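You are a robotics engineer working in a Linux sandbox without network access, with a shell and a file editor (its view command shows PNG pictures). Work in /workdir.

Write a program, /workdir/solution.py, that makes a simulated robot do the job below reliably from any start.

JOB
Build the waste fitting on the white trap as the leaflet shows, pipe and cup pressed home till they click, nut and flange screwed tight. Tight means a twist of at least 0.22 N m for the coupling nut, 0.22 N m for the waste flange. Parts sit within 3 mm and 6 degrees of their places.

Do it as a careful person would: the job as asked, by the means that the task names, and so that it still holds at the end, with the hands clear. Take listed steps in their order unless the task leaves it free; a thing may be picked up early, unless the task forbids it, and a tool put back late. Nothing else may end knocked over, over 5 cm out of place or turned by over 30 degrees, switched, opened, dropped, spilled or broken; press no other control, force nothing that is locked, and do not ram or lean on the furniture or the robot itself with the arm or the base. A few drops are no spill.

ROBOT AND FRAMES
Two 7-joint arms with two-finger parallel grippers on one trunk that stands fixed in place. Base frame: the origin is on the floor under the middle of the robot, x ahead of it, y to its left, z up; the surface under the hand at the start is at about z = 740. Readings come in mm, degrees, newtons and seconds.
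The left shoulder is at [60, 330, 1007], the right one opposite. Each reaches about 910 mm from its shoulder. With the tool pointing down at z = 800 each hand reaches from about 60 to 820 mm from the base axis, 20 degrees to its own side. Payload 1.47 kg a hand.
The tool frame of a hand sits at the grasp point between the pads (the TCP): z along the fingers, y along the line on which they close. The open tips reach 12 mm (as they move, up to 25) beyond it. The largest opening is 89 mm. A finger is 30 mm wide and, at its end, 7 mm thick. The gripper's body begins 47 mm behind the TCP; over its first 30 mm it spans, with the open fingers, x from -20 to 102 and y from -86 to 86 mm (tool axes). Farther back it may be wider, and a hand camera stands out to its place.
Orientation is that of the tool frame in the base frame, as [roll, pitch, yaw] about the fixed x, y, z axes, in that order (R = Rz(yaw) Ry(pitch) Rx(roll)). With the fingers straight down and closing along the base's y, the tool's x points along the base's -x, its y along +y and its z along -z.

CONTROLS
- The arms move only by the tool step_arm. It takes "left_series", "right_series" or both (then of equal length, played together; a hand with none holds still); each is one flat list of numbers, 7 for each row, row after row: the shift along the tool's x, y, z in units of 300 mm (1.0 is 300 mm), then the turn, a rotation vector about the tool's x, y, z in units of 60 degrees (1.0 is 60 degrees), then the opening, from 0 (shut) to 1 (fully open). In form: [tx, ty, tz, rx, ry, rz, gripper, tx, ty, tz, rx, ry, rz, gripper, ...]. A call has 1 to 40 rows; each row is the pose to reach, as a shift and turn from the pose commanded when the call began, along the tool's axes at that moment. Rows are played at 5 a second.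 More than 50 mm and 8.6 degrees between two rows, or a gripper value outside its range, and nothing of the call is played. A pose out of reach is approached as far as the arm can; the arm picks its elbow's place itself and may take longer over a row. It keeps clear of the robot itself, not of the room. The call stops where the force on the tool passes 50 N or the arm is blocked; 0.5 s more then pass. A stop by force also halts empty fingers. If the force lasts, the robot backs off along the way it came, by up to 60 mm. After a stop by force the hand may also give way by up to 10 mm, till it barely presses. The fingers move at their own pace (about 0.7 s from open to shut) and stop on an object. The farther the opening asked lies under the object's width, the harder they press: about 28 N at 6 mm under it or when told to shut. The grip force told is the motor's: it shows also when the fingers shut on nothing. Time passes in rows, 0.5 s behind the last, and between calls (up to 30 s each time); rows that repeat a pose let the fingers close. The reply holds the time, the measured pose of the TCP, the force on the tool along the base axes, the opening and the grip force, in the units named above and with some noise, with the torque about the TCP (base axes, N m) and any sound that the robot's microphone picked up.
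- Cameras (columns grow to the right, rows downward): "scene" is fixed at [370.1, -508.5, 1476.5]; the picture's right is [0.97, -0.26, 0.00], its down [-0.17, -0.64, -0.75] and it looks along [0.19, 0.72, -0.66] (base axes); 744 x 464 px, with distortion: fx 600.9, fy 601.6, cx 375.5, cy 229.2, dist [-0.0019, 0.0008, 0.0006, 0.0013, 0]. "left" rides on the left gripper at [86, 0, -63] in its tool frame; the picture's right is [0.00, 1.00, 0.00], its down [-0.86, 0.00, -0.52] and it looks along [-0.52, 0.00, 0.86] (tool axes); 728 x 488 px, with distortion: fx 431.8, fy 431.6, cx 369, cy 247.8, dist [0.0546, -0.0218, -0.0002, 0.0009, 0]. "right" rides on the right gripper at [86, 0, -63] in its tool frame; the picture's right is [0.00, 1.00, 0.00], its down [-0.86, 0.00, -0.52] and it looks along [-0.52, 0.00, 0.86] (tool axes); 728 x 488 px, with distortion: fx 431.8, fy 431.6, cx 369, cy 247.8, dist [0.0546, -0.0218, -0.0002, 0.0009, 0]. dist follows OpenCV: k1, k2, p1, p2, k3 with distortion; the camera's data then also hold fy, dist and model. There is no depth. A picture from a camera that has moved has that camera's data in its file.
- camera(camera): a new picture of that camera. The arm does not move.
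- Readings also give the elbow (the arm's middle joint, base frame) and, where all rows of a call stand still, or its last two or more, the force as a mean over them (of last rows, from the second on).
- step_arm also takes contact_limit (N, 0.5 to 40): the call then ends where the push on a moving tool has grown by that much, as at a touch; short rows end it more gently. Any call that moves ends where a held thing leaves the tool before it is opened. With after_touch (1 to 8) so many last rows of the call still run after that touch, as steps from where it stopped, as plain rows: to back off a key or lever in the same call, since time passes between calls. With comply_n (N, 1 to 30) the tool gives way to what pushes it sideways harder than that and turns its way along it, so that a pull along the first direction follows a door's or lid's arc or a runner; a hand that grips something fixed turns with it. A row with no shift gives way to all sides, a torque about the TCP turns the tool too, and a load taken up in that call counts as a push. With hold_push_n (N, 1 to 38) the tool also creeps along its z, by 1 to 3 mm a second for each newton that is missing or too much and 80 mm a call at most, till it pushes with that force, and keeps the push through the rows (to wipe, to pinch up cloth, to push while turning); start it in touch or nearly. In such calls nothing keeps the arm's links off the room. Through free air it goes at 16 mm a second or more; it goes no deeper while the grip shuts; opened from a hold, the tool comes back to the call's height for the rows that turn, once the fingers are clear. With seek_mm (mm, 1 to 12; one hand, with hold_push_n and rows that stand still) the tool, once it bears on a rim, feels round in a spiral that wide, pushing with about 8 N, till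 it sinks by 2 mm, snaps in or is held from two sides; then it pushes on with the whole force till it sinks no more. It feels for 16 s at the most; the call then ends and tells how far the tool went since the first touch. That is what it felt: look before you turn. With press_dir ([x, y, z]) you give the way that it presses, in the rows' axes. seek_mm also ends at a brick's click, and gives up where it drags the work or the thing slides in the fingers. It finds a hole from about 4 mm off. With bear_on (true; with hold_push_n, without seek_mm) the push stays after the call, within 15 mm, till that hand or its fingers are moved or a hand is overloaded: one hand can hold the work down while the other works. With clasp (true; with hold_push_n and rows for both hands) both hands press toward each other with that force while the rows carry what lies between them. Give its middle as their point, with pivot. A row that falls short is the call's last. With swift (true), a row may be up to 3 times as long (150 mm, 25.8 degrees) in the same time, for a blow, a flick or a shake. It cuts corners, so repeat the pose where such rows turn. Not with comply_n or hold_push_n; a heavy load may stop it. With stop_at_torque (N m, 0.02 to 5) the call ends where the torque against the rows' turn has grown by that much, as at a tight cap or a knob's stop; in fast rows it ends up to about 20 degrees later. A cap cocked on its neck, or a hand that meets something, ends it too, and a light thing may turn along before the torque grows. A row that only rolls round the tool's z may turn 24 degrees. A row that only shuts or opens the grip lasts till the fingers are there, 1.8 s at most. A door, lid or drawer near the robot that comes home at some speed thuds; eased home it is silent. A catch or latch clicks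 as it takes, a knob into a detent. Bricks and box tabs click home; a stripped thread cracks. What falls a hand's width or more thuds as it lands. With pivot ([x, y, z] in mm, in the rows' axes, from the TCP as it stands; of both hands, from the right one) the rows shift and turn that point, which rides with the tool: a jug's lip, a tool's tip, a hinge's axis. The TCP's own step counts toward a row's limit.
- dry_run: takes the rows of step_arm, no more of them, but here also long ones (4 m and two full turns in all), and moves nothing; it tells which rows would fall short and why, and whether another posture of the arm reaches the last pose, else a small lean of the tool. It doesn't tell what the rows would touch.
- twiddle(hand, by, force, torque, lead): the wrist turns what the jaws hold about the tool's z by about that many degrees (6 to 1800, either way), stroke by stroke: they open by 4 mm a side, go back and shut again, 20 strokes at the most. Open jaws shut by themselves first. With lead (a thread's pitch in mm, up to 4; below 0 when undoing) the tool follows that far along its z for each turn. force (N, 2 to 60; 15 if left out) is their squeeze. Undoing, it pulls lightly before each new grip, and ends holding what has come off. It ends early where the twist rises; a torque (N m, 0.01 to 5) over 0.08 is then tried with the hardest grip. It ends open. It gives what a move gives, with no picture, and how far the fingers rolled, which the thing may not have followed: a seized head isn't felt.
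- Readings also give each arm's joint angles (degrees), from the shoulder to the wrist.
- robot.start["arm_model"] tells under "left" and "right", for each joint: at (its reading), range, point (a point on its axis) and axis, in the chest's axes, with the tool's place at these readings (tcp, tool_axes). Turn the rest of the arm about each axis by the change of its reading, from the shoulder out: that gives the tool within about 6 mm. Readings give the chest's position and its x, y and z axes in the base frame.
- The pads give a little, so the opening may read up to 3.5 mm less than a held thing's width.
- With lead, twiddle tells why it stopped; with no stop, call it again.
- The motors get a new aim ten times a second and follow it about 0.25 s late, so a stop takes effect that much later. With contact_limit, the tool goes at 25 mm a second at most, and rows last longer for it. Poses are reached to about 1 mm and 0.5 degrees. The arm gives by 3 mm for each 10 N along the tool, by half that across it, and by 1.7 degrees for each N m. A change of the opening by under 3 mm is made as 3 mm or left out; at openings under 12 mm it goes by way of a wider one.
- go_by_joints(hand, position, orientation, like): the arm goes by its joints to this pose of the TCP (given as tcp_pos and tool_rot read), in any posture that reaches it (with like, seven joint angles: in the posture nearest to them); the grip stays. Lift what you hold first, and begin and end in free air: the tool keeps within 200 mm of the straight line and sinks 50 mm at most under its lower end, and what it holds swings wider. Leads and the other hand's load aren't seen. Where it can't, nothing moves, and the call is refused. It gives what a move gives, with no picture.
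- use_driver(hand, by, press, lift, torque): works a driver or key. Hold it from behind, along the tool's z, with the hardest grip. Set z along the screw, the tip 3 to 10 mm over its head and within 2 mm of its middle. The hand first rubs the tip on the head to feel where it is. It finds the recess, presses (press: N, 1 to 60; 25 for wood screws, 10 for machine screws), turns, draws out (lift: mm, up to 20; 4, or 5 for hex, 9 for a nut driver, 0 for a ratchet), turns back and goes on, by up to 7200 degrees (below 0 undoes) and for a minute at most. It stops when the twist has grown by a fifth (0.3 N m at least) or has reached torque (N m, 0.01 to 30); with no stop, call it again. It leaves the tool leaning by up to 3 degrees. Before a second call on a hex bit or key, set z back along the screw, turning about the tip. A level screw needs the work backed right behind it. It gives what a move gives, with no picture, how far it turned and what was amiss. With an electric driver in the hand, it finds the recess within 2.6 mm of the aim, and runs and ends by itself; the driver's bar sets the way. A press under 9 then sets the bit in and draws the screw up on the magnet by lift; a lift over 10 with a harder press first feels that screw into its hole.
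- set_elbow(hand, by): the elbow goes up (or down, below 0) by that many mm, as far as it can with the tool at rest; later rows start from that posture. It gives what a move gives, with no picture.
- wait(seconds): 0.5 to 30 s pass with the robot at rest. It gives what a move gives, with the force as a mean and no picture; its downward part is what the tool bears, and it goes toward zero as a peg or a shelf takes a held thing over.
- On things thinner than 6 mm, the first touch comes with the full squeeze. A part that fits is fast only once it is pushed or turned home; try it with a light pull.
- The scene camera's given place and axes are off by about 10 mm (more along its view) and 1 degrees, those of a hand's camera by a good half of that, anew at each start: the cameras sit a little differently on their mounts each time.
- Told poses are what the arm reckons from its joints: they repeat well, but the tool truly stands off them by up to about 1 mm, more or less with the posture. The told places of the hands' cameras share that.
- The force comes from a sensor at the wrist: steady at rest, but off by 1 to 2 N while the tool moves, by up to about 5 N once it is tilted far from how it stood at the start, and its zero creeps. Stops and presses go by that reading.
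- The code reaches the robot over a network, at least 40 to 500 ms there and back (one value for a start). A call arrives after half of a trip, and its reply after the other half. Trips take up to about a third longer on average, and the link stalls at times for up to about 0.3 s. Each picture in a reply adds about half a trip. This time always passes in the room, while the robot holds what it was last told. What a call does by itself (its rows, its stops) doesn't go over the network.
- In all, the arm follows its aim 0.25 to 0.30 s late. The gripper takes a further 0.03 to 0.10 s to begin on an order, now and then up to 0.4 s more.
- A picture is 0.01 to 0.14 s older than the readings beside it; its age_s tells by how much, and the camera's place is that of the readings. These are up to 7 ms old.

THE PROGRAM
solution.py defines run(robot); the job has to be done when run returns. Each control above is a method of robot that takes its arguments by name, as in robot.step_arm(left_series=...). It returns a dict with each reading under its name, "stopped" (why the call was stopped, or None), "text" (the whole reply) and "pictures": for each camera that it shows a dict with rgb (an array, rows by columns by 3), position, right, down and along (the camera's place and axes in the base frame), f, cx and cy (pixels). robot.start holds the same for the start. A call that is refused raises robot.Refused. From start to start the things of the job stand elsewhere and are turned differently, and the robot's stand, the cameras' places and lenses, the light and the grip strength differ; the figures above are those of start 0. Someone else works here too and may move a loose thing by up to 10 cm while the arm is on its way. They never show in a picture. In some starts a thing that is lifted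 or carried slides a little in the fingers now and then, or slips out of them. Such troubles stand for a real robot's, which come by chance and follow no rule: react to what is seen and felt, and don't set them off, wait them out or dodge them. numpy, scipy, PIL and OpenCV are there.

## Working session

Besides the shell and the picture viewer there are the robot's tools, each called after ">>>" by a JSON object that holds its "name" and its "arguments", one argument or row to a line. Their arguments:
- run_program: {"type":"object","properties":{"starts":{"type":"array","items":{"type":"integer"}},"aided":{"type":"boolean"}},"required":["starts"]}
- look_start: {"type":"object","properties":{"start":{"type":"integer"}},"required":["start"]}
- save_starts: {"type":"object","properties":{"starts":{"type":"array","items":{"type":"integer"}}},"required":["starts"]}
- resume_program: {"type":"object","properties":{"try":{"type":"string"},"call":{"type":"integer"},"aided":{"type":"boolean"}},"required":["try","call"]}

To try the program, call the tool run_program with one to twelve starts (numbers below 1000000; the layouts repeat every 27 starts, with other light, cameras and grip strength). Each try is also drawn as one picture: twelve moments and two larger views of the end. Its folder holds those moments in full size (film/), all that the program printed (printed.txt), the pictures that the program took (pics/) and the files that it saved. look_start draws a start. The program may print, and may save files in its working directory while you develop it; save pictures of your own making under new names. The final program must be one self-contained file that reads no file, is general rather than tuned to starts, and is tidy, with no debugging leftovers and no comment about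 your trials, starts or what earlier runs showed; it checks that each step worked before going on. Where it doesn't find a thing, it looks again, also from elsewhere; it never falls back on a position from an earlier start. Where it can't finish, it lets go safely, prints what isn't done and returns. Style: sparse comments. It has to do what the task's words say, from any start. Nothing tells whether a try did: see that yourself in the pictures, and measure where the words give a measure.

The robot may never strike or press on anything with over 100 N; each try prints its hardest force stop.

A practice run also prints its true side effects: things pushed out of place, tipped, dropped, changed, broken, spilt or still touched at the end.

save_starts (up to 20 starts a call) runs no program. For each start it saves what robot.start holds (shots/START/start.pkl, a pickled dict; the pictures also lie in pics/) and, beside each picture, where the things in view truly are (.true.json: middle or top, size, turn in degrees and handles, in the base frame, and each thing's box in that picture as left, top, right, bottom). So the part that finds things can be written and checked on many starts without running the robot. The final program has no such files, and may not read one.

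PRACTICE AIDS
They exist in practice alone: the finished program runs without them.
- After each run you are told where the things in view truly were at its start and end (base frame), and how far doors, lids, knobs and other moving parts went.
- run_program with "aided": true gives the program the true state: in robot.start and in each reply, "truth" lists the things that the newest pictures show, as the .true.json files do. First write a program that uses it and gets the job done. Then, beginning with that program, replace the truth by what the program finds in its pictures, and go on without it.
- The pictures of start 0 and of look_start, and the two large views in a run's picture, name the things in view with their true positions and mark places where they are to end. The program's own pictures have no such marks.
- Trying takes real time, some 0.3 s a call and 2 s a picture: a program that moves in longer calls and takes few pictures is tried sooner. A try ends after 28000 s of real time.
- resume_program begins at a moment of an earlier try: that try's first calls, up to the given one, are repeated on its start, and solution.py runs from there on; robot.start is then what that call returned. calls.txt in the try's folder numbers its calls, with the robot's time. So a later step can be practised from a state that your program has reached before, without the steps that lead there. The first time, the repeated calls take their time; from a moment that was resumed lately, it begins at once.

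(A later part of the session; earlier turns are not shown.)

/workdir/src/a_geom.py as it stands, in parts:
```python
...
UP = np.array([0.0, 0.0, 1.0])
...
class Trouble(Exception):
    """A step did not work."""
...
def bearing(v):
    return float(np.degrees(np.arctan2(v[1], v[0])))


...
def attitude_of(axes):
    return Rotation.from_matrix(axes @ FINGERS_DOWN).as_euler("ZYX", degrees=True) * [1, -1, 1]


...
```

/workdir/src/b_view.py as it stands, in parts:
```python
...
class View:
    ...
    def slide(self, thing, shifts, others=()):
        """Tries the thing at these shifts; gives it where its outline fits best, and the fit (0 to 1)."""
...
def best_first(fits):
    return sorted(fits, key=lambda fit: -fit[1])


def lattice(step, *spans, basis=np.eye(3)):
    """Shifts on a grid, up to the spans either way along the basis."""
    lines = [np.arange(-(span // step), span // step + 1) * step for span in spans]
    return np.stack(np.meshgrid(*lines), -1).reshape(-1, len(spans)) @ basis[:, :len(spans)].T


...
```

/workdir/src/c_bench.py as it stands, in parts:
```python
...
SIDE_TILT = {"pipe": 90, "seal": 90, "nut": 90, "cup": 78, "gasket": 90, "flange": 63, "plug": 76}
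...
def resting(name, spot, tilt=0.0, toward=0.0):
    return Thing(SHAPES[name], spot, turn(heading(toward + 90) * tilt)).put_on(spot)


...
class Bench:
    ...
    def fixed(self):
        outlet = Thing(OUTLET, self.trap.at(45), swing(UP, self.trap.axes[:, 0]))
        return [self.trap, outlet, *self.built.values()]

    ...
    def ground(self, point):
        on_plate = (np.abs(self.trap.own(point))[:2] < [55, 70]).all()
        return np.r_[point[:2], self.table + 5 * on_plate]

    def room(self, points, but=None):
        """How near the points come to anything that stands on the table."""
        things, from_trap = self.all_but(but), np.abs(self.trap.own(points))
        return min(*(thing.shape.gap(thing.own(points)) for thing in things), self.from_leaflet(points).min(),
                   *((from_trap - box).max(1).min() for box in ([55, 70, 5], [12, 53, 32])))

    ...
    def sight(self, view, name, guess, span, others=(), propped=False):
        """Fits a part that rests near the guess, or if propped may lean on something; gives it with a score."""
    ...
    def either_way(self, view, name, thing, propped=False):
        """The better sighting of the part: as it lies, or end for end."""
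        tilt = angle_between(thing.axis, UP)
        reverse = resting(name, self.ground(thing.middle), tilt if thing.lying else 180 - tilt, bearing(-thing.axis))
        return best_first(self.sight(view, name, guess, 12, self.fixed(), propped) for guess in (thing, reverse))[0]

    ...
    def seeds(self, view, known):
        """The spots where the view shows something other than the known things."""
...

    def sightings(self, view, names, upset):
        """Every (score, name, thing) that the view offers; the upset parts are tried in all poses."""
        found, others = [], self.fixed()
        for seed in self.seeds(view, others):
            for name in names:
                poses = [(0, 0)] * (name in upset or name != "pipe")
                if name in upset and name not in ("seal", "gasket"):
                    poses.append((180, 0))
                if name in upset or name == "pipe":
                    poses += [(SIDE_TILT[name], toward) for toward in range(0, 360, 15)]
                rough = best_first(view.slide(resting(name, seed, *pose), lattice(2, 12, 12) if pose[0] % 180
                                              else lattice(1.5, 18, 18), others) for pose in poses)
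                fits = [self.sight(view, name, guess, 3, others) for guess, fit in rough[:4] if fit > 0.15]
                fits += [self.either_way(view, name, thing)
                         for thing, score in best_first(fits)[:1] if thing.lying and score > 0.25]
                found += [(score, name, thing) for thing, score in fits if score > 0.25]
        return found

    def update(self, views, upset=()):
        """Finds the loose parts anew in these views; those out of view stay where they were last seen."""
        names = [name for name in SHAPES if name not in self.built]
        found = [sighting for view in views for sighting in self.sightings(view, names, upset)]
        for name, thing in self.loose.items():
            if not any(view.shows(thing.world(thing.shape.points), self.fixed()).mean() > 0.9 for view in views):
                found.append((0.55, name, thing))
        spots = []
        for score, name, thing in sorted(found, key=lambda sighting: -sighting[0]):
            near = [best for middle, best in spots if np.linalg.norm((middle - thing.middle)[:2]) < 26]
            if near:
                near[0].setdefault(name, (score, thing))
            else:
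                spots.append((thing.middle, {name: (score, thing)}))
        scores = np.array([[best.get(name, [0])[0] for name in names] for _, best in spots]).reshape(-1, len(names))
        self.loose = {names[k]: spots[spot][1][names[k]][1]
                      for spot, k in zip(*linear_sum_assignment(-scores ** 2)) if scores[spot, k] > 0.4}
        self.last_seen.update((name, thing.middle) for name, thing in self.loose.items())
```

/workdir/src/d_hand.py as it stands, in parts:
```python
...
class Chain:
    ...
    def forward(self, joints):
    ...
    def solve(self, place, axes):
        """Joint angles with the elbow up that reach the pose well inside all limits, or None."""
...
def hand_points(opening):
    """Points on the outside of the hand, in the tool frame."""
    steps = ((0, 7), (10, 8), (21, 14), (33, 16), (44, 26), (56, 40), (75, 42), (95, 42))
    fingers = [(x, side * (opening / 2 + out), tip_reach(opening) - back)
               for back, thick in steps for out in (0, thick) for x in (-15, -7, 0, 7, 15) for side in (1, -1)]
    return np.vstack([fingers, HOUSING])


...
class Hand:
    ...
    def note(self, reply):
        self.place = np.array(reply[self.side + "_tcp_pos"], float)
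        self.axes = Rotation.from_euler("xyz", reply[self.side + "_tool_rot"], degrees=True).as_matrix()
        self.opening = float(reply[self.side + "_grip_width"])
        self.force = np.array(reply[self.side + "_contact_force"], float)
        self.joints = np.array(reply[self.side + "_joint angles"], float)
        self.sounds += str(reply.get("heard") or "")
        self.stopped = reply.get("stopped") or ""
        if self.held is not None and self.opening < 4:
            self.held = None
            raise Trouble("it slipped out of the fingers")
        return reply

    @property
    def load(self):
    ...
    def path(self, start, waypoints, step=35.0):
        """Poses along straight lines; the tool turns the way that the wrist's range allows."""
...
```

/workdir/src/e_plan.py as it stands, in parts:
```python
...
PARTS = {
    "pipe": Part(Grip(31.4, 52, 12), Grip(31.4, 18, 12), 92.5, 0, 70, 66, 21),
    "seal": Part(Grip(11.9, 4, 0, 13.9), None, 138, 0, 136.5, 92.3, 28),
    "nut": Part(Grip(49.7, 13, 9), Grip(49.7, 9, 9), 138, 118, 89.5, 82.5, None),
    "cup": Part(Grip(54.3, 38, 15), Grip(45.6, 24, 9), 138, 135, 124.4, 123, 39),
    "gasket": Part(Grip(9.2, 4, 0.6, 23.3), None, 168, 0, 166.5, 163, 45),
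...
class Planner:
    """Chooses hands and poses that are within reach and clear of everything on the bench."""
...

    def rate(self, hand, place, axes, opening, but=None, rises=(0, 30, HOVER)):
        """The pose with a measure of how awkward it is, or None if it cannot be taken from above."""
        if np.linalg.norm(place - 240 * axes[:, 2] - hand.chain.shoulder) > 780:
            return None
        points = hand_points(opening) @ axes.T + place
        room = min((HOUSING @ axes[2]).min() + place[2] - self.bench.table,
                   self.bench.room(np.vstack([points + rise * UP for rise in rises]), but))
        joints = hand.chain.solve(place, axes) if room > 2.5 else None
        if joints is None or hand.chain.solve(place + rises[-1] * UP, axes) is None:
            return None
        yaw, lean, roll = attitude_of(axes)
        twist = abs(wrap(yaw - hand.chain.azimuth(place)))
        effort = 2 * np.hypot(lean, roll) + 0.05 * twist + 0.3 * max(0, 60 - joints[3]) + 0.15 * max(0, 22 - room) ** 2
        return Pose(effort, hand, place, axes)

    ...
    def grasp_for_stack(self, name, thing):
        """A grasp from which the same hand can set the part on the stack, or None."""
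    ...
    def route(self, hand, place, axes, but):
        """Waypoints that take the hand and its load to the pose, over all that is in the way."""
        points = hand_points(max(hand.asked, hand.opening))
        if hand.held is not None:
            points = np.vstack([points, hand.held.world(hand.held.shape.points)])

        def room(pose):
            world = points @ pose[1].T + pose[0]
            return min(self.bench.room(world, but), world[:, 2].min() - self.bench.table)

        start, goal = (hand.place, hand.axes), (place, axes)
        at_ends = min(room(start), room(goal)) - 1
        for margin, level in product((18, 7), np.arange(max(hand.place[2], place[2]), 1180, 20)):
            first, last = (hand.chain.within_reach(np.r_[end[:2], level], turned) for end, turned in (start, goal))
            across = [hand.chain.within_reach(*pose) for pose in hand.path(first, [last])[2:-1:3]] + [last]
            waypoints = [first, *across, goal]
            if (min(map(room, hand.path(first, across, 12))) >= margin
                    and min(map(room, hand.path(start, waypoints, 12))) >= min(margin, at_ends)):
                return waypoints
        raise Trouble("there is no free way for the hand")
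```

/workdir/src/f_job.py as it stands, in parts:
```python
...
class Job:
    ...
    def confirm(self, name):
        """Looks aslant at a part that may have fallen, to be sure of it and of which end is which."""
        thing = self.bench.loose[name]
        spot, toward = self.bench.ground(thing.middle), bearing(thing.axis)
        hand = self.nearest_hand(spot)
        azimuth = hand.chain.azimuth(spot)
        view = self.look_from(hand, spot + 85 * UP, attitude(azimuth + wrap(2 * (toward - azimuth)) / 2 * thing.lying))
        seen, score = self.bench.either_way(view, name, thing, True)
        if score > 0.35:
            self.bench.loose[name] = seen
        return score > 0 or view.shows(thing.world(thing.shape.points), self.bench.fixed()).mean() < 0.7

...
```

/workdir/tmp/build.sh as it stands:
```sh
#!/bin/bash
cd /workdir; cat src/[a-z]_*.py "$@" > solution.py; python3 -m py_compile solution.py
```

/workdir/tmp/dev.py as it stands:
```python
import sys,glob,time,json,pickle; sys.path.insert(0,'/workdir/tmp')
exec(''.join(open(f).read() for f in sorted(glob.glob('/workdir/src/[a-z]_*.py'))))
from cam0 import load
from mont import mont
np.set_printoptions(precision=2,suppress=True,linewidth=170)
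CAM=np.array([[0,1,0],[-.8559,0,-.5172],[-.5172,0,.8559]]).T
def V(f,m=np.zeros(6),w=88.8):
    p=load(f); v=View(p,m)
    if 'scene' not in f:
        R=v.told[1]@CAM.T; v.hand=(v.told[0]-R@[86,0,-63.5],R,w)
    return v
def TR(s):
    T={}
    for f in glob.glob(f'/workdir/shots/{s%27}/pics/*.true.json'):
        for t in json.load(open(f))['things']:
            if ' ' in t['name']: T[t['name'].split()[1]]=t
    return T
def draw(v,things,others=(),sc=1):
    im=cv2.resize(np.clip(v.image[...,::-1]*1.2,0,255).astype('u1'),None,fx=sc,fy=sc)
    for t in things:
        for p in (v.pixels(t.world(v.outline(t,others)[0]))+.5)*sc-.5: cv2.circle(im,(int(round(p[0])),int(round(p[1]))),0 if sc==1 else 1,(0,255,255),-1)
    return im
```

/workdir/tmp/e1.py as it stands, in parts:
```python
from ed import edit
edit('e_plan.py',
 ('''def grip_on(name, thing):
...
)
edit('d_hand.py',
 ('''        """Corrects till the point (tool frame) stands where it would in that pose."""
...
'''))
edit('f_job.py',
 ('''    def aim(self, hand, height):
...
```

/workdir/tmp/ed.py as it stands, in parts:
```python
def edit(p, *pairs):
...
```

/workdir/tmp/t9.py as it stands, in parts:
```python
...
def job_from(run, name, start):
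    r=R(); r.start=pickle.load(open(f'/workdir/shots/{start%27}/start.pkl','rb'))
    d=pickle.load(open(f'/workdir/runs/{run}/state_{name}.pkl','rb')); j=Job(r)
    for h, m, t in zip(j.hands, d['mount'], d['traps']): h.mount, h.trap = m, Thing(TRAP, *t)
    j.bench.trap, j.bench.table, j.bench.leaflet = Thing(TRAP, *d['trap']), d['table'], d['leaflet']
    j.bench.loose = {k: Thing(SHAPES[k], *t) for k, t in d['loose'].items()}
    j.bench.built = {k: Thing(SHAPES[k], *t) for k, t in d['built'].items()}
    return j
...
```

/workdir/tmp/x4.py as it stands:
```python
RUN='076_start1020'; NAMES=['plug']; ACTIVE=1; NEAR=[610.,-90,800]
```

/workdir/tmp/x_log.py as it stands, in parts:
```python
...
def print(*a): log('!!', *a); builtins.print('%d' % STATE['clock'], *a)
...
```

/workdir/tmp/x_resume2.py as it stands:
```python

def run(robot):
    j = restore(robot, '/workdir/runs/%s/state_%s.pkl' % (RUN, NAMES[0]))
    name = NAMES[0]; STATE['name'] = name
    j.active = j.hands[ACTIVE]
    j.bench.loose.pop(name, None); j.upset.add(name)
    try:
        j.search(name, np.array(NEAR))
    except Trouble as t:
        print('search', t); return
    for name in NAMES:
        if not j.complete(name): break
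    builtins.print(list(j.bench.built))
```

View /workdir/tmp/m.png

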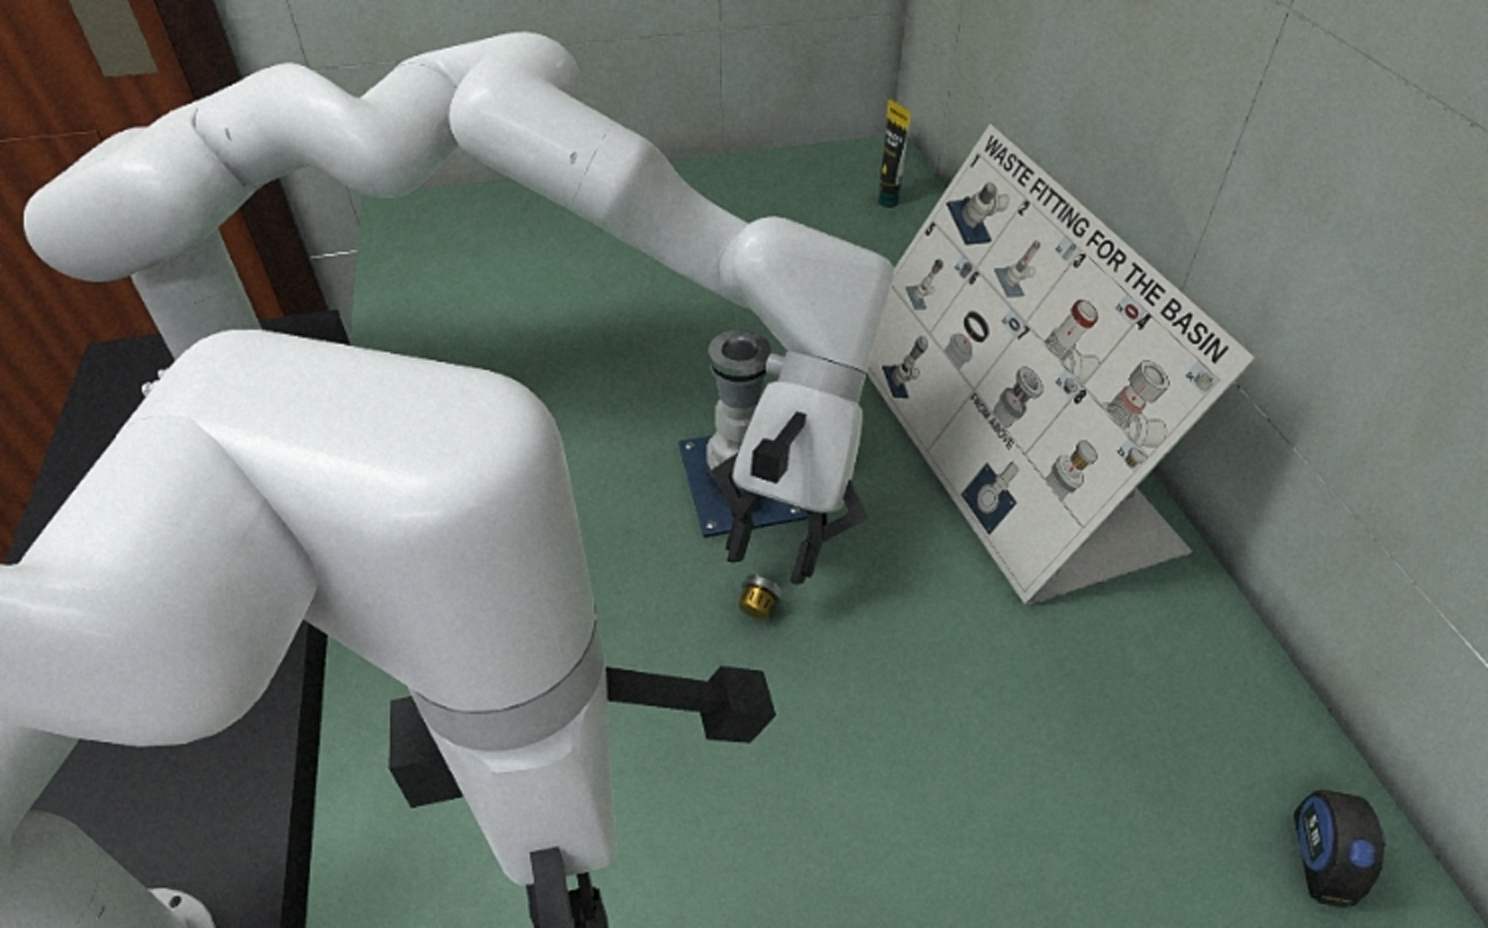

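View /workdir/runs/080_start1020/film.png

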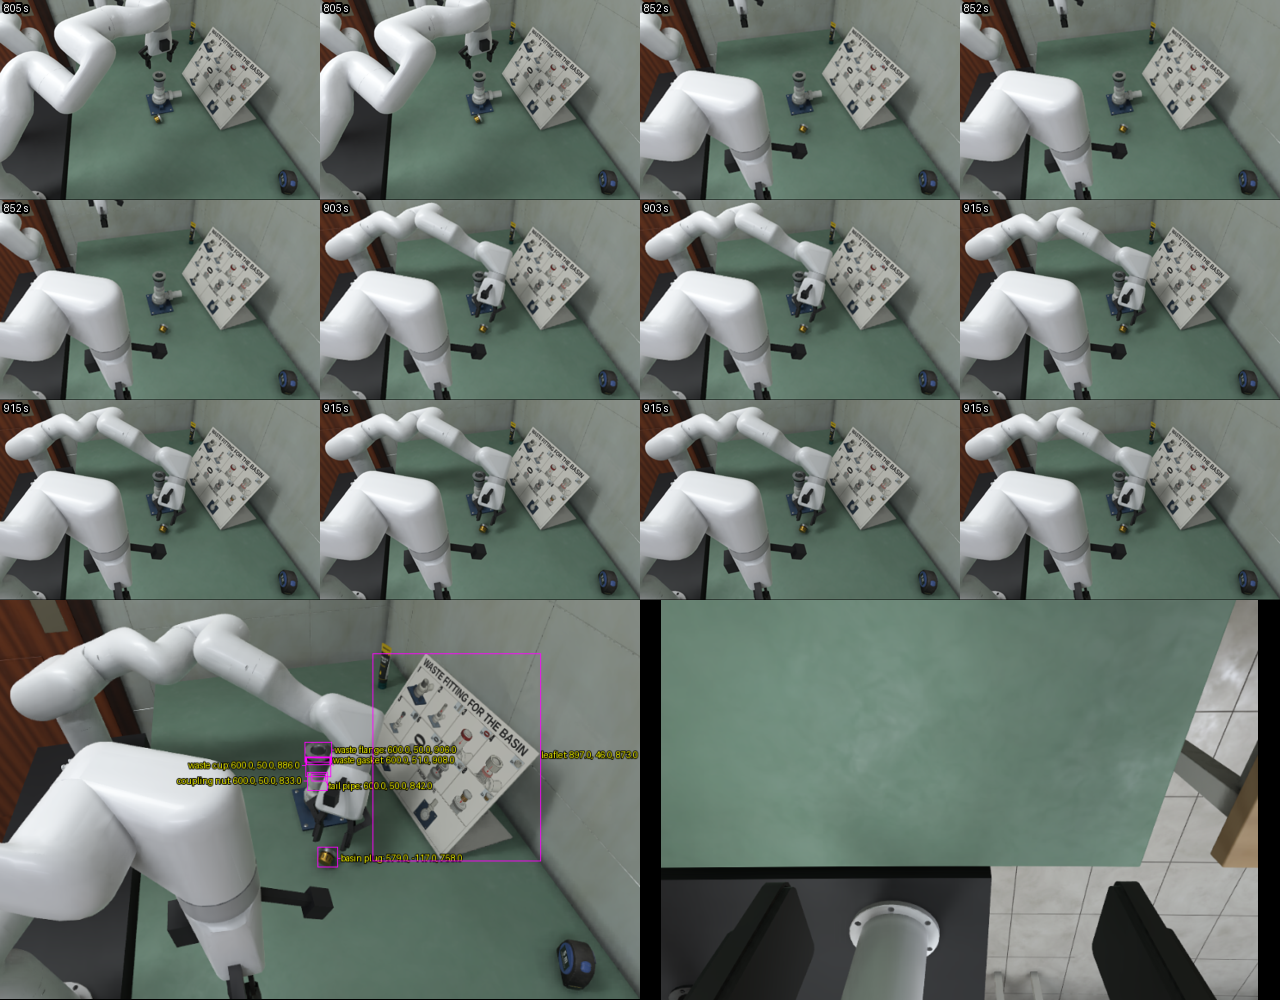

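```bash
cd /workdir/tmp && cat > t21.py <<'EOF'
from t9 import *
j=job_from('079_start1020','plug',1020); b=j.bench; h=j.hands[0]
q=np.array([24.5, 65.1, 1.9, 50.9, 42.9, 78.5, -116.2])
pl,ax,pts,sp=h.chain.forward(q)
print(pl,attitude_of(ax)); print(pts); print(sp); print('tool frame',(pts-pl)@ax)
for dz in (0,-15,-30):
    P=pts+dz*UP
    print(dz,[round(b.room(p[None])) for p in P], [round(b.room(p[None])) for p in np.linspace(P[3],P[5],9)],[round(b.room(p[None])) for p in np.linspace(P[5],P[6],5)],'hand',b.room(hand_points(55)@ax.T+pl+dz*UP,'plug'))
q2=h.chain.solve(pl-30*UP,ax); print(q2); P=h.chain.forward(q2)[2]; print(P,[round(b.room(p[None])) for p in P])
print(b.trap.foot)
EOF
python3 t21.py; cd /workdir;  cat > solution.py <<'EOF'
def run(robot):
    print(robot.start["text"])
    robot.camera(camera="scene")
EOF
```

```text
[ 595.13 -100.69  803.73] [-127.42   44.59    0.7 ]
[[  59.87  330.09 1007.1 ]
 [  59.87  330.09 1007.1 ]
 [ 301.7   219.86 1130.46]
 [ 321.06  209.13 1082.89]
 [ 629.05   60.74 1002.48]
 [ 629.05   60.74 1002.48]
 [ 657.6   -16.05  910.38]]
[[ 0.    0.   -1.  ]
 [ 0.41  0.91  0.  ]
 [-0.83  0.38 -0.42]
 [ 0.43  0.9  -0.03]
 [-0.81  0.4   0.44]
 [ 0.04  0.77 -0.63]
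 [ 0.42  0.56  0.71]]
tool frame [[ 130.8   684.92 -164.99]
 [ 130.8   684.92 -164.99]
 [ 175.08  424.32 -291.39]
 [ 139.38  402.81 -259.53]
 [  33.55   68.17 -246.85]
 [  33.55   68.17 -246.85]
 [  -0.02    0.01 -149.8 ]]
0 [97, 97, 97, 97, 70, 70, 57] [97, 97, 82, 75, 70, 76, 79, 70, 70] [70, 61, 42, 41, 57] hand 5.0
-15 [97, 97, 97, 97, 68, 68, 60] [97, 97, 83, 76, 70, 75, 79, 70, 68] [68, 46, 30, 38, 60] hand 5.196899890899658
-30 [90, 90, 97, 97, 53, 53, 63] [97, 97, 86, 76, 70, 75, 79, 63, 53] [53, 31, 22, 40, 63] hand 5.0
[  22.95   68.29    5.7    50.16   39.72   75.79 -116.69]
[[  59.87  330.09 1007.1 ]
 [  59.87  330.09 1007.1 ]
 [ 310.54  223.92 1115.47]
 [ 326.27  211.59 1066.96]
 [ 628.93   60.28  972.89]
 [ 628.93   60.28  972.89]
 [ 657.51  -16.    880.39]] [97, 97, 97, 97, 54, 54, 63]
[600.5   49.77 739.03]
```

>>> {"name": "resume_program", "arguments": {
  "try": "075_start1020",
  "call": 489
}}

```text
start 1020: the program ran to its end; ended at 912 s after 1 calls; force stops 0; side effects: wa flange is still touched; picture: runs/082_start1020/film.png
truly, at the start (base frame, mm): pipe seal middle [697.0, 284.0, 744.0], turned 131.0 degrees; waste gasket middle [384.0, -55.0, 744.0], turned -158.0 degrees; basin plug middle [622.0, -216.0, 755.0], turned -82.0 degrees; tail pipe middle [478.0, 4.0, 756.0], turned 144.0 degrees; coupling nut middle [655.0, 182.0, 751.0], turned -22.0 degrees; waste cup middle [620.0, -345.0, 762.0], turned 100.0 degrees; waste flange middle [683.0, -92.0, 754.0], turned 33.0 degrees
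truly, at the end (base frame, mm): waste gasket middle [600.0, 51.0, 908.0], turned -174.0 degrees; basin plug middle [579.0, -117.0, 758.0], turned -162.0 degrees; tail pipe middle [600.0, 50.0, 842.0], turned -58.0 degrees; coupling nut middle [600.0, 50.0, 833.0], turned -51.0 degrees; waste cup middle [600.0, 50.0, 886.0], turned 143.0 degrees; waste flange middle [600.0, 50.0, 906.0], turned 62.0 degrees; leaflet middle [897.0, 46.0, 873.0], turned -84.0 degrees
clock: 912.0
left_tcp_pos: [595.3, -100.6, 773.4]
left_tool_rot: [-178.6, -44.8, -128.5]
left_contact_force: [0.0, 0.0, -0.4]
left_moment: [-0.03, 0.01, 0.0]
left_grip_width: 54.7
left_grip_force: 0.1
left_joint angles: [24.8, 68.6, 1.5, 49.3, 43.7, 77.3, -118.4]
left_elbow: [325.0, 206.1, 1065.1]
right_tcp_pos: [398.3, -420.2, 1018.7]
right_tool_rot: [-179.8, -0.4, -0.1]
right_contact_force: [-0.3, 0.2, 0.5]
right_moment: [-0.01, -0.05, 0.0]
right_grip_width: 88.7
right_grip_force: 0.1
right_joint angles: [-25.0, -25.4, 8.3, 132.7, 4.1, 72.2, -18.7]
right_elbow: [-7.9, -290.0, 1294.0]
left joints allow a turn about the tool's z of: [60.0, -300.0]
the left forearm leant on something, up to 33 N
chest position: [-0.2, 0.0, 1007.1]
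chest axes: [[1.0, 0.0, 0.0003], [0.0, 1.0, 0.0], [-0.0003, 0.0, 1.0]]
hardest press of base, trunk or arm so far: 33 N
```

```bash
cd /workdir && cp tmp/solution_final1.py solution.py; python3 -c "
import cv2,glob
im=cv2.imread(sorted(glob.glob('runs/082_start1020/pics/*scene.png'))[-1]); cv2.imwrite('tmp/m.png',cv2.resize(im[60:330,260:520],None,fx=4,fy=4,interpolation=cv2.INTER_CUBIC))"
```

```text
(no output)
```

View /workdir/tmp/m.png

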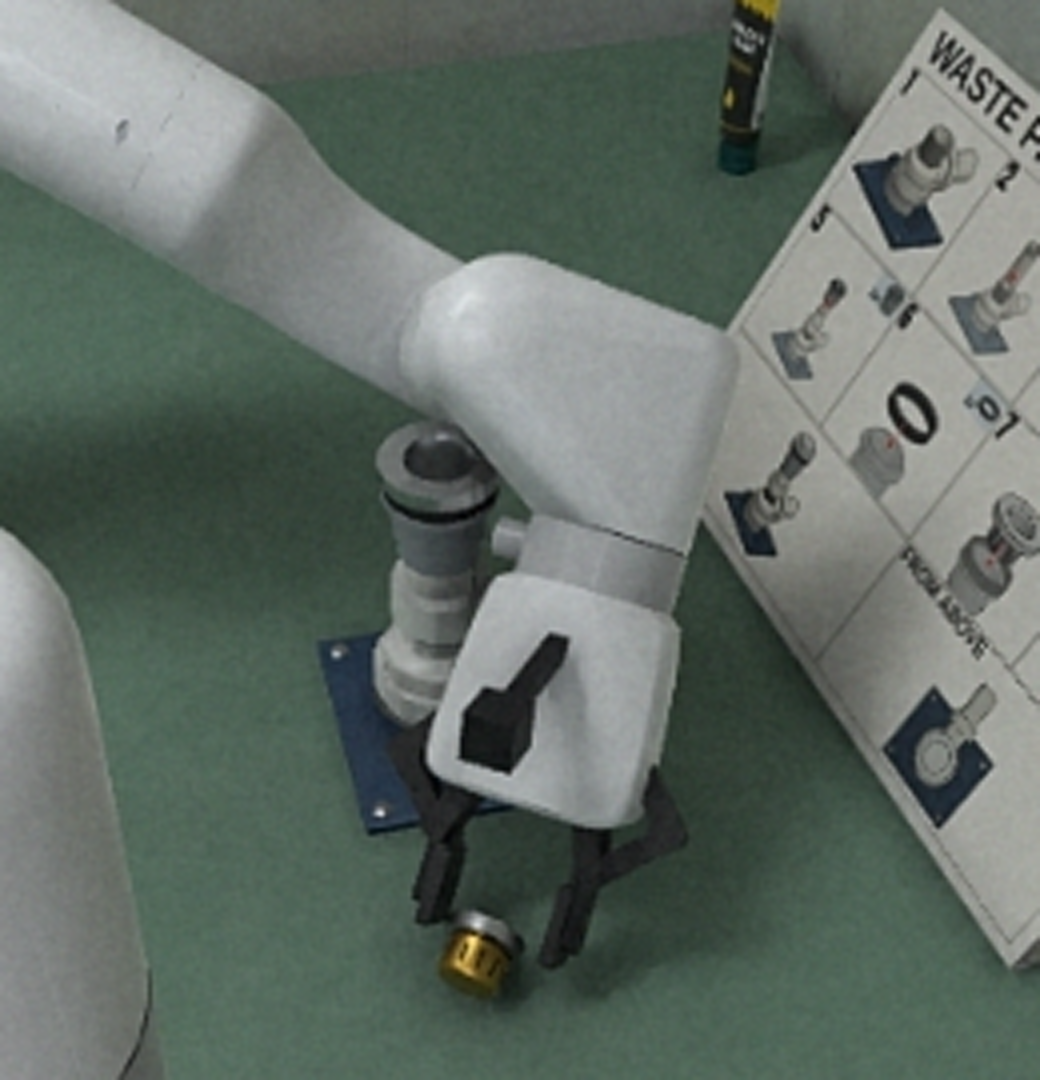

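```bash
cd /workdir && grep -l "leant" runs/*/log.txt | head; ls runs/*/log.txt | wc -l; cd tmp; cat > t22.py <<'EOF'
from t9 import *
j=job_from('079_start1020','plug',1020); b=j.bench; h=j.hands[1]
v=V('/workdir/runs/081_start1020/pics/516_right.png',h.mount)
print(v.hand[0],attitude_of(v.hand[1]))
spot=b.ground(v.hand[0]); out=[]
for tw in range(0,360,15):
    g=resting('plug',spot,76,tw)
    r=v.slide(g,lattice(2,12,12),b.fixed())[1]
    th,sc=b.sight(v,'plug',g,12,b.fixed())
    th2,sc2=b.sight(v,'plug',g,12,b.fixed(),True)
    print(tw,round(r,2),round(sc,2),round(bearing(th.axis)),th.middle,'|',round(sc2,2),round(bearing(th2.axis)))
b.update([v],{'plug'}); t=b.loose['plug']; print(t.middle,bearing(t.axis))
cv2.imwrite('m.png',draw(v,[t],sc=2))
EOF
python3 t22.py
```

```text
194
[ 580.62 -122.21  824.36] [21.87  0.16  0.06]
0 0.16 0.0 0 [ 571.62 -116.21  757.35] | 0.33 1
15 0.14 0.0 15 [ 580.62 -121.21  757.35] | 0.41 29
30 0.18 0.33 29 [ 576.24 -115.16  757.33] | 0.64 50
45 0.31 0.69 51 [ 578.05 -117.51  757.24] | 0.69 51
60 0.32 0.38 61 [ 576.8  -116.22  757.3 ] | 0.74 51
75 0.22 0.27 75 [ 586.54 -122.18  757.31] | 0.5 58
90 0.08 0.0 90 [ 586.62 -131.21  757.35] | 0.3 72
105 0.08 0.0 105 [ 572.62 -119.21  757.35] | 0.25 95
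120 0.13 0.0 120 [ 568.62 -116.21  757.35] | 0.19 135
135 0.12 0.0 135 [ 568.62 -118.21  757.35] | 0.32 147
150 0.11 0.0 150 [ 574.62 -110.21  757.35] | 0.39 150
165 0.12 0.0 165 [ 579.62 -113.21  757.35] | 0.39 150
180 0.15 0.0 180 [ 580.62 -115.21  757.35] | 0.37 -179
195 0.15 0.0 -165 [ 583.62 -115.21  757.35] | 0.35 -178
210 0.15 0.0 -150 [ 586.62 -110.21  757.35] | 0.33 -163
225 0.16 0.0 -135 [ 582.62 -110.21  757.35] | 0.32 -149
240 0.19 0.27 -121 [ 586.55 -114.23  757.31] | 0.35 -118
255 0.16 0.13 -106 [ 591.42 -115.56  757.32] | 0.34 -116
270 0.11 0.0 -90 [ 574.62 -124.21  757.35] | 0.3 -99
285 0.11 0.0 -75 [ 588.62 -124.21  757.35] | 0.26 -66
300 0.14 0.0 -60 [ 586.62 -117.21  757.35] | 0.32 -52
315 0.18 0.0 -45 [ 580.62 -116.21  757.35] | 0.32 -35
330 0.19 0.3 -30 [ 580.23 -114.11  757.34] | 0.36 -26
345 0.18 0.26 -14 [ 572.88 -115.17  757.42] | 0.33 0
[ 578.05 -117.51  757.24] 51.16423230407261
```

View /workdir/tmp/m.png

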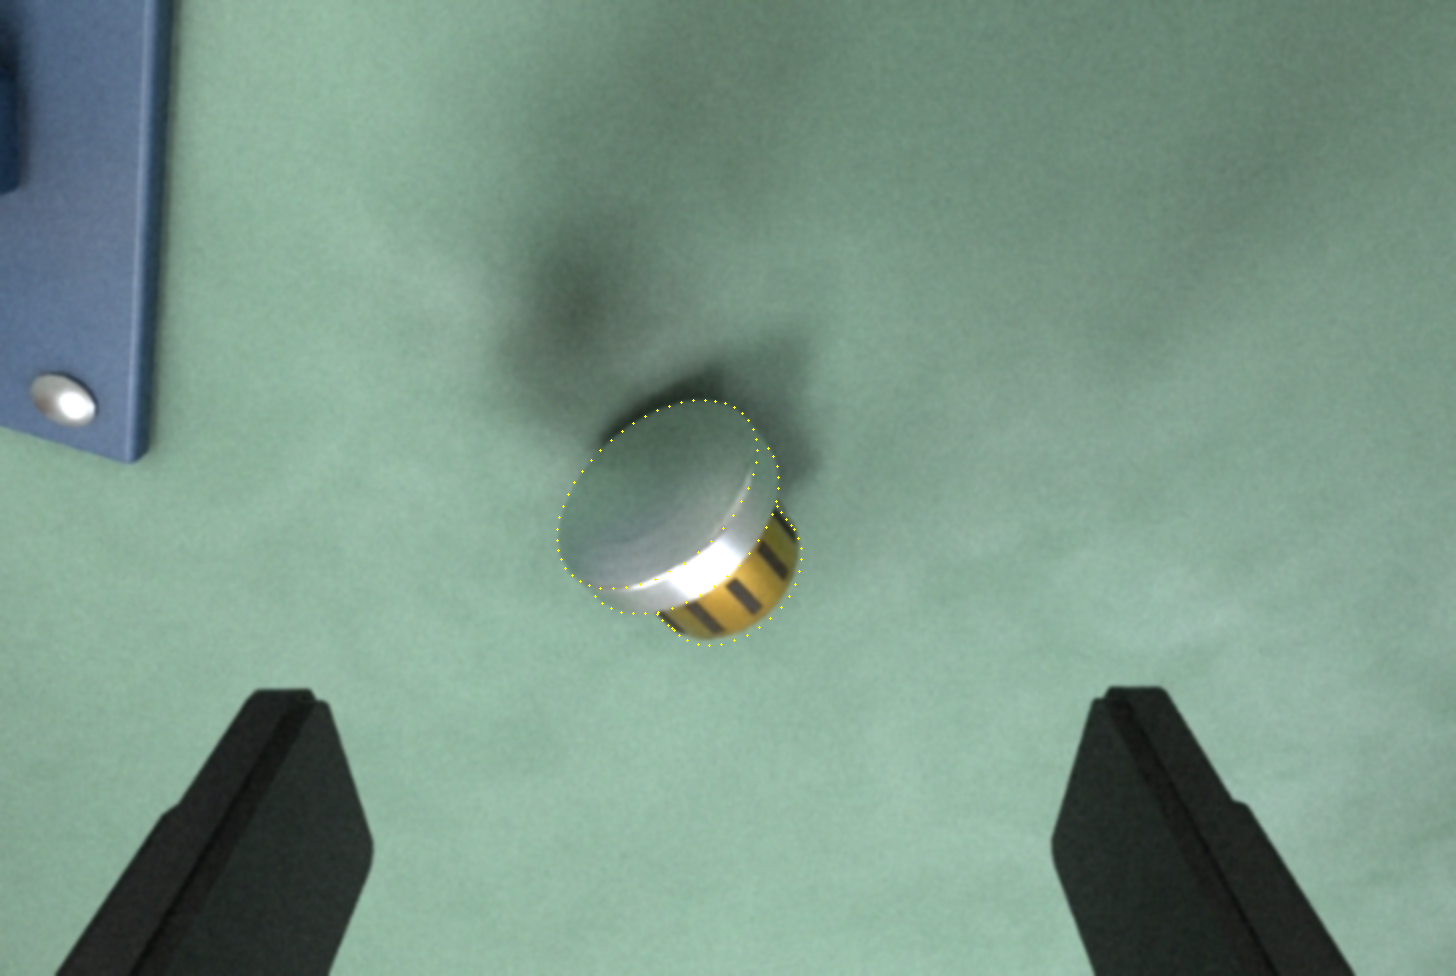

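```bash
cd /workdir/tmp && python3 - <<'EOF'
from ed import edit
edit('c_bench.py',
('''    def sightings(self, view, names, upset):''', '''    def update(self''', '''    def sightings(self, view, name, spot, upset):
        """The fits of the part near the spot, with their scores; an upset part is tried in all poses."""
        poses, others = [(0, 0)] * (upset or name != "pipe"), self.fixed()
        if upset and name not in ("seal", "gasket"):
            poses.append((180, 0))
        if upset or name == "pipe":
            poses += [(SIDE_TILT[name], toward) for toward in range(0, 360, 15)]
        rough = best_first(view.slide(resting(name, spot, *pose), lattice(2, 12, 12) if pose[0] % 180
                                      else lattice(1.5, 18, 18), others) for pose in poses)
        fits = [self.sight(view, name, guess, 3, others) for guess, fit in rough[:4] if fit > 0.15]
        return fits + [self.either_way(view, name, thing)
                       for thing, score in best_first(fits)[:1] if thing.lying and score > 0.25]

'''),
('''        found = [sighting for view in views for sighting in self.sightings(view, names, upset)]
''', '''        found = [(score, name, thing) for view in views for seed in self.seeds(view, self.fixed()) for name in names
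                 for thing, score in self.sightings(view, name, seed, name in upset) if score > 0.25]
'''))
edit('f_job.py',
('''to be sure of it and of which end is which."""''', '''to be sure of it and of how it lies."""'''),
('''        seen, score = self.bench.either_way(view, name, thing, True)
''', '''        seen, score = best_first([self.bench.either_way(view, name, thing, True),
                                  *self.bench.sightings(view, name, spot, True)])[0]
'''))
edit('e_plan.py',
('''    def rate(self, hand''', '''    def arm_clears(self, hand, joints):
        """Whether forearm and wrist keep well off everything on the bench in this posture."""
        elbow, _, wrist = hand.chain.forward(joints)[2][3:6]
        return self.bench.room(np.linspace(elbow, wrist, 15) - 20 * UP) > 68

    def rate(self, hand'''),
('''        if joints is None or hand.chain.solve(place + rises[-1] * UP, axes) is None:
            return None
''', '''        if joints is None or hand.chain.solve(place + rises[-1] * UP, axes) is None:
            return None
        if not self.arm_clears(hand, joints):
            return None
'''),
('''            if (min(map(room, hand.path(first, across, 12))) >= margin
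                    and min(map(room, hand.path(start, waypoints, 12))) >= min(margin, at_ends)):
''', '''            postures = (hand.chain.solve(*pose) for pose in hand.path(first, across)[:-1])
            if (min(map(room, hand.path(first, across, 12))) >= margin
                    and min(map(room, hand.path(start, waypoints, 12))) >= min(margin, at_ends)
                    and all(joints is None or self.arm_clears(hand, joints) for joints in postures)):
'''))
edit('d_hand.py',
('''            raise Trouble("it slipped out of the fingers")
''', '''            raise Trouble("it slipped out of the fingers")
        if "leant on" in reply["text"]:
            raise Trouble("the arm touches something")
'''))
EOF
cat > t23.py <<'EOF'
from t9 import *
import copy
ok=Planner.arm_clears
runs=sorted(glob.glob('/workdir/runs/07[2-4]_start*'))
bad=0
for d in runs:
    s=int(d.split('start')[1]); row=[]
    for name in PARTS:
        j=job_from(d.split('/')[-1],name,s)
        if name not in j.bench.loose: continue
        res=[]
        for f in (lambda *a: True, ok):
            Planner.arm_clears=f
            g=j.planner.grasp_for_stack(name,j.bench.loose[name])
            res.append(g and (g.hand.side[0],round(g.effort),tuple(attitude_of(g.axes).round()[:2])))
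        if res[0]!=res[1]: row.append((name,res))
    print(s,row,flush=True)
EOF
time python3 t23.py
```

```text
171 []
172 []
173 []
174 []
175 []
176 []
177 []
178 []
179 []
180 []
181 []
188 []
182 []
183 []
184 []
185 []
186 []
187 []
189 []
190 []
191 []
192 []
193 []
194 []
195 []
196 []
197 []
198 []
199 []
200 []
201 []
202 []
203 []
204 []
205 []
215 []
real	8m49.045s
user	8m40.514s
sys	0m0.598s
```

```bash
cd /workdir && tmp/build.sh tmp/x_log.py tmp/x4.py tmp/x_resume2.py; ls tmp/x*.py
```

```text
tmp/x1.py
tmp/x2.py
tmp/x3.py
tmp/x4.py
tmp/x_common.py
tmp/x_drop.py
tmp/x_log.py
tmp/x_over.py
tmp/x_resume.py
tmp/x_resume2.py
tmp/x_survey.py
```

>>> {"name": "resume_program", "arguments": {
  "try": "075_start1020",
  "call": 437,
  "aided": true
}}

```text
start 1020: the program ran to its end; ended at 893 s after 55 calls; force stops 0; side effects: none; picture: runs/083_start1020/film.png
truly, at the start (base frame, mm): pipe seal middle [697.0, 284.0, 744.0], turned 131.0 degrees; waste gasket middle [384.0, -55.0, 744.0], turned -158.0 degrees; basin plug middle [622.0, -216.0, 755.0], turned -82.0 degrees; tail pipe middle [478.0, 4.0, 756.0], turned 144.0 degrees; coupling nut middle [655.0, 182.0, 751.0], turned -22.0 degrees; waste cup middle [620.0, -345.0, 762.0], turned 100.0 degrees; waste flange middle [683.0, -92.0, 754.0], turned 33.0 degrees
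truly, at the end (base frame, mm): waste gasket middle [601.0, 50.0, 908.0], turned -174.0 degrees; basin plug middle [599.0, 50.0, 916.0], turned -67.0 degrees; tail pipe middle [600.0, 50.0, 842.0], turned -58.0 degrees; coupling nut middle [600.0, 50.0, 833.0], turned -51.0 degrees; waste cup middle [600.0, 50.0, 886.0], turned 142.0 degrees; waste flange middle [600.0, 50.0, 906.0], turned 60.0 degrees; leaflet middle [897.0, 46.0, 873.0], turned -84.0 degrees
['pipe', 'seal', 'nut', 'cup', 'gasket', 'flange', 'plug']
```

>>> {"name": "resume_program", "arguments": {
  "try": "075_start1020",
  "call": 465,
  "aided": true
}}

```text
start 1020: the program ran to its end; ended at 934 s after 44 calls; force stops 0; side effects: none; picture: runs/084_start1020/film.png
truly, at the start (base frame, mm): pipe seal middle [697.0, 284.0, 744.0], turned 131.0 degrees; waste gasket middle [384.0, -55.0, 744.0], turned -158.0 degrees; basin plug middle [622.0, -216.0, 755.0], turned -82.0 degrees; tail pipe middle [478.0, 4.0, 756.0], turned 144.0 degrees; coupling nut middle [655.0, 182.0, 751.0], turned -22.0 degrees; waste cup middle [620.0, -345.0, 762.0], turned 100.0 degrees; waste flange middle [683.0, -92.0, 754.0], turned 33.0 degrees
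truly, at the end (base frame, mm): waste gasket middle [601.0, 50.0, 908.0], turned -174.0 degrees; basin plug middle [600.0, 50.0, 916.0], turned -68.0 degrees; tail pipe middle [600.0, 50.0, 842.0], turned -58.0 degrees; coupling nut middle [600.0, 50.0, 833.0], turned -51.0 degrees; waste cup middle [600.0, 50.0, 886.0], turned 142.0 degrees; waste flange middle [600.0, 50.0, 906.0], turned 60.0 degrees; leaflet middle [897.0, 46.0, 873.0], turned -84.0 degrees
['pipe', 'seal', 'nut', 'cup', 'gasket', 'flange', 'plug']
```

```bash
cd /workdir && cp tmp/solution_final1.py solution.py; cat runs/083*/log.txt runs/084*/log.txt | cut -c1-160
```

```text
 805   >> ['taken']
 805   >> ['taken']
 809 loose plug(569,-58,t76 b10)
 812   confirm True turned 0 [0.68, 0.27] err [-0.1 -0.2 -0.6] tilt 76/75
 812 state plug after call 4
 812 == plug
 812 take right [577.  -57.9 774.4] [ 9. -0.  0.] effort 28
 824   shut w 39.6 low corner 11.5 [-0.1  0.4  0.1]
 825   load [-0.2 -0.   0.3] turn 0.9 [0.8, 0.62] w 39.6 err [-1.2  0.1 -1.6] tilt 75/75
 825 lay down
 835   let go r [ 585.8 -113.5  774.9] [50.  0.  0.] w39.6 F[-0.2  0.4 -0.1] [ -29.6 -180.8   13.7]
 842 loose plug(583,-121,t76 b56)
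 845   confirm True turned 5 [0.61, 0.0] err [-0.9 -0.2 -0.7] tilt 76/75
 845 take right [ 588.3 -105.7  772. ] [-129.   32.    0.] effort 204
 863   shut w 39.2 low corner 4.4 [-0.2  0.4  0.7]
 864   load [ 0.3 -0.   0.7] turn 0.2 [0.61, 0.61] w 39.2 err [ 0.3 -0.3 -1. ] tilt 76/76
 870   load [-0.1 -0.7 -0.2] turn 0.0 [0.64, 0.66] w 39.2 err [-0.1  0.6 -0.3] tilt 0/1
 876   load [0.3 0.3 0.3] turn 0.1 [0.62, 0.61] w 39.2 err [-0.1  1.2 -0.2] tilt 0/0
 884   let go r [605.   40.8 948. ] [-60. -44.   0.] w39.2 F[-0.4  1.   1.1] [ -0.2   0.8 173.1]
 892   stack [ -1.4  -0.8 158.9] 0.91 err [-0.2 -1.1 -2.3] tilt 1/0
 859   >> ['taken']
 859   >> ['taken']
 861 loose plug(582,-120,t76 b58)
 863   repose [ -5.  -8.  27. 125.   5.  40.  -4.]
 868   confirm True turned 5 [0.63, 0.0] err [-0.6 -1.1 -0.6] tilt 76/75
 868 state plug after call 6
 868 == plug
 868 take right [ 588.1 -105.2  772.1] [-127.   32.    0.] effort 224
 884   shut w 39.2 low corner 4.2 [-0.6  0.3  0.6]
 886   load [-0.5  0.2  0.1] turn 0.2 [0.69, 0.59] w 39.2 err [ 0.3 -0.2 -1.3] tilt 76/75
 892   load [-0.1 -0.1  0.2] turn 0.1 [0.67, 0.66] w 39.2 err [-0.8  1.1 -0.4] tilt 0/0
 894   load [-0.3 -0.6 -0.3] turn 0.0 [0.68, 0.55] w 39.2 err [-0.4  0.8 -0.1] tilt 0/0
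 901   push 6  tips [ -3.6   5.8 191.2] w 39.2 [-0.5  0.1  5.4]
 902   load [ 0.6 -0.  -0.2] turn 0.1 [0.7, 0.72] w 39.2 err [ 0.3  0.9 -0.1] tilt 0/0
 904   push 6  tips [ -3.4   5.8 191.3] w 39.2 [-1.1 -0.4  4.8]
 908   push 12  tips [ -3.5   5.7 191.3] w 39.2 [ 0.2  0.5 10. ]
 911   push 18  tips [ -3.4   5.9 191.3] w 39.2 [-0.1  0.  16.3]
 915   push 24  tips [ -3.3   5.8 191.4] w 39.2 [-1.4 -1.  23.8]
 918   push 30  tips [ -3.4   5.8 191.5] w 39.2 [ 0.1 -0.3 28.5]
 922   push 36  tips [ -3.5   5.6 191.3] w 39.2 [ 0.6 -0.1 33.7]
 923   let go r [605.2  40.3 948.2] [-62. -46.  -2.] w39.2 F[7.3 6.  6.3] [ -0.8   0.4 174.8]
 933   stack [ -0.3  -0.1 159.4] 0.85 err [-0.2 -0.7 -1.8] tilt 0/0
```

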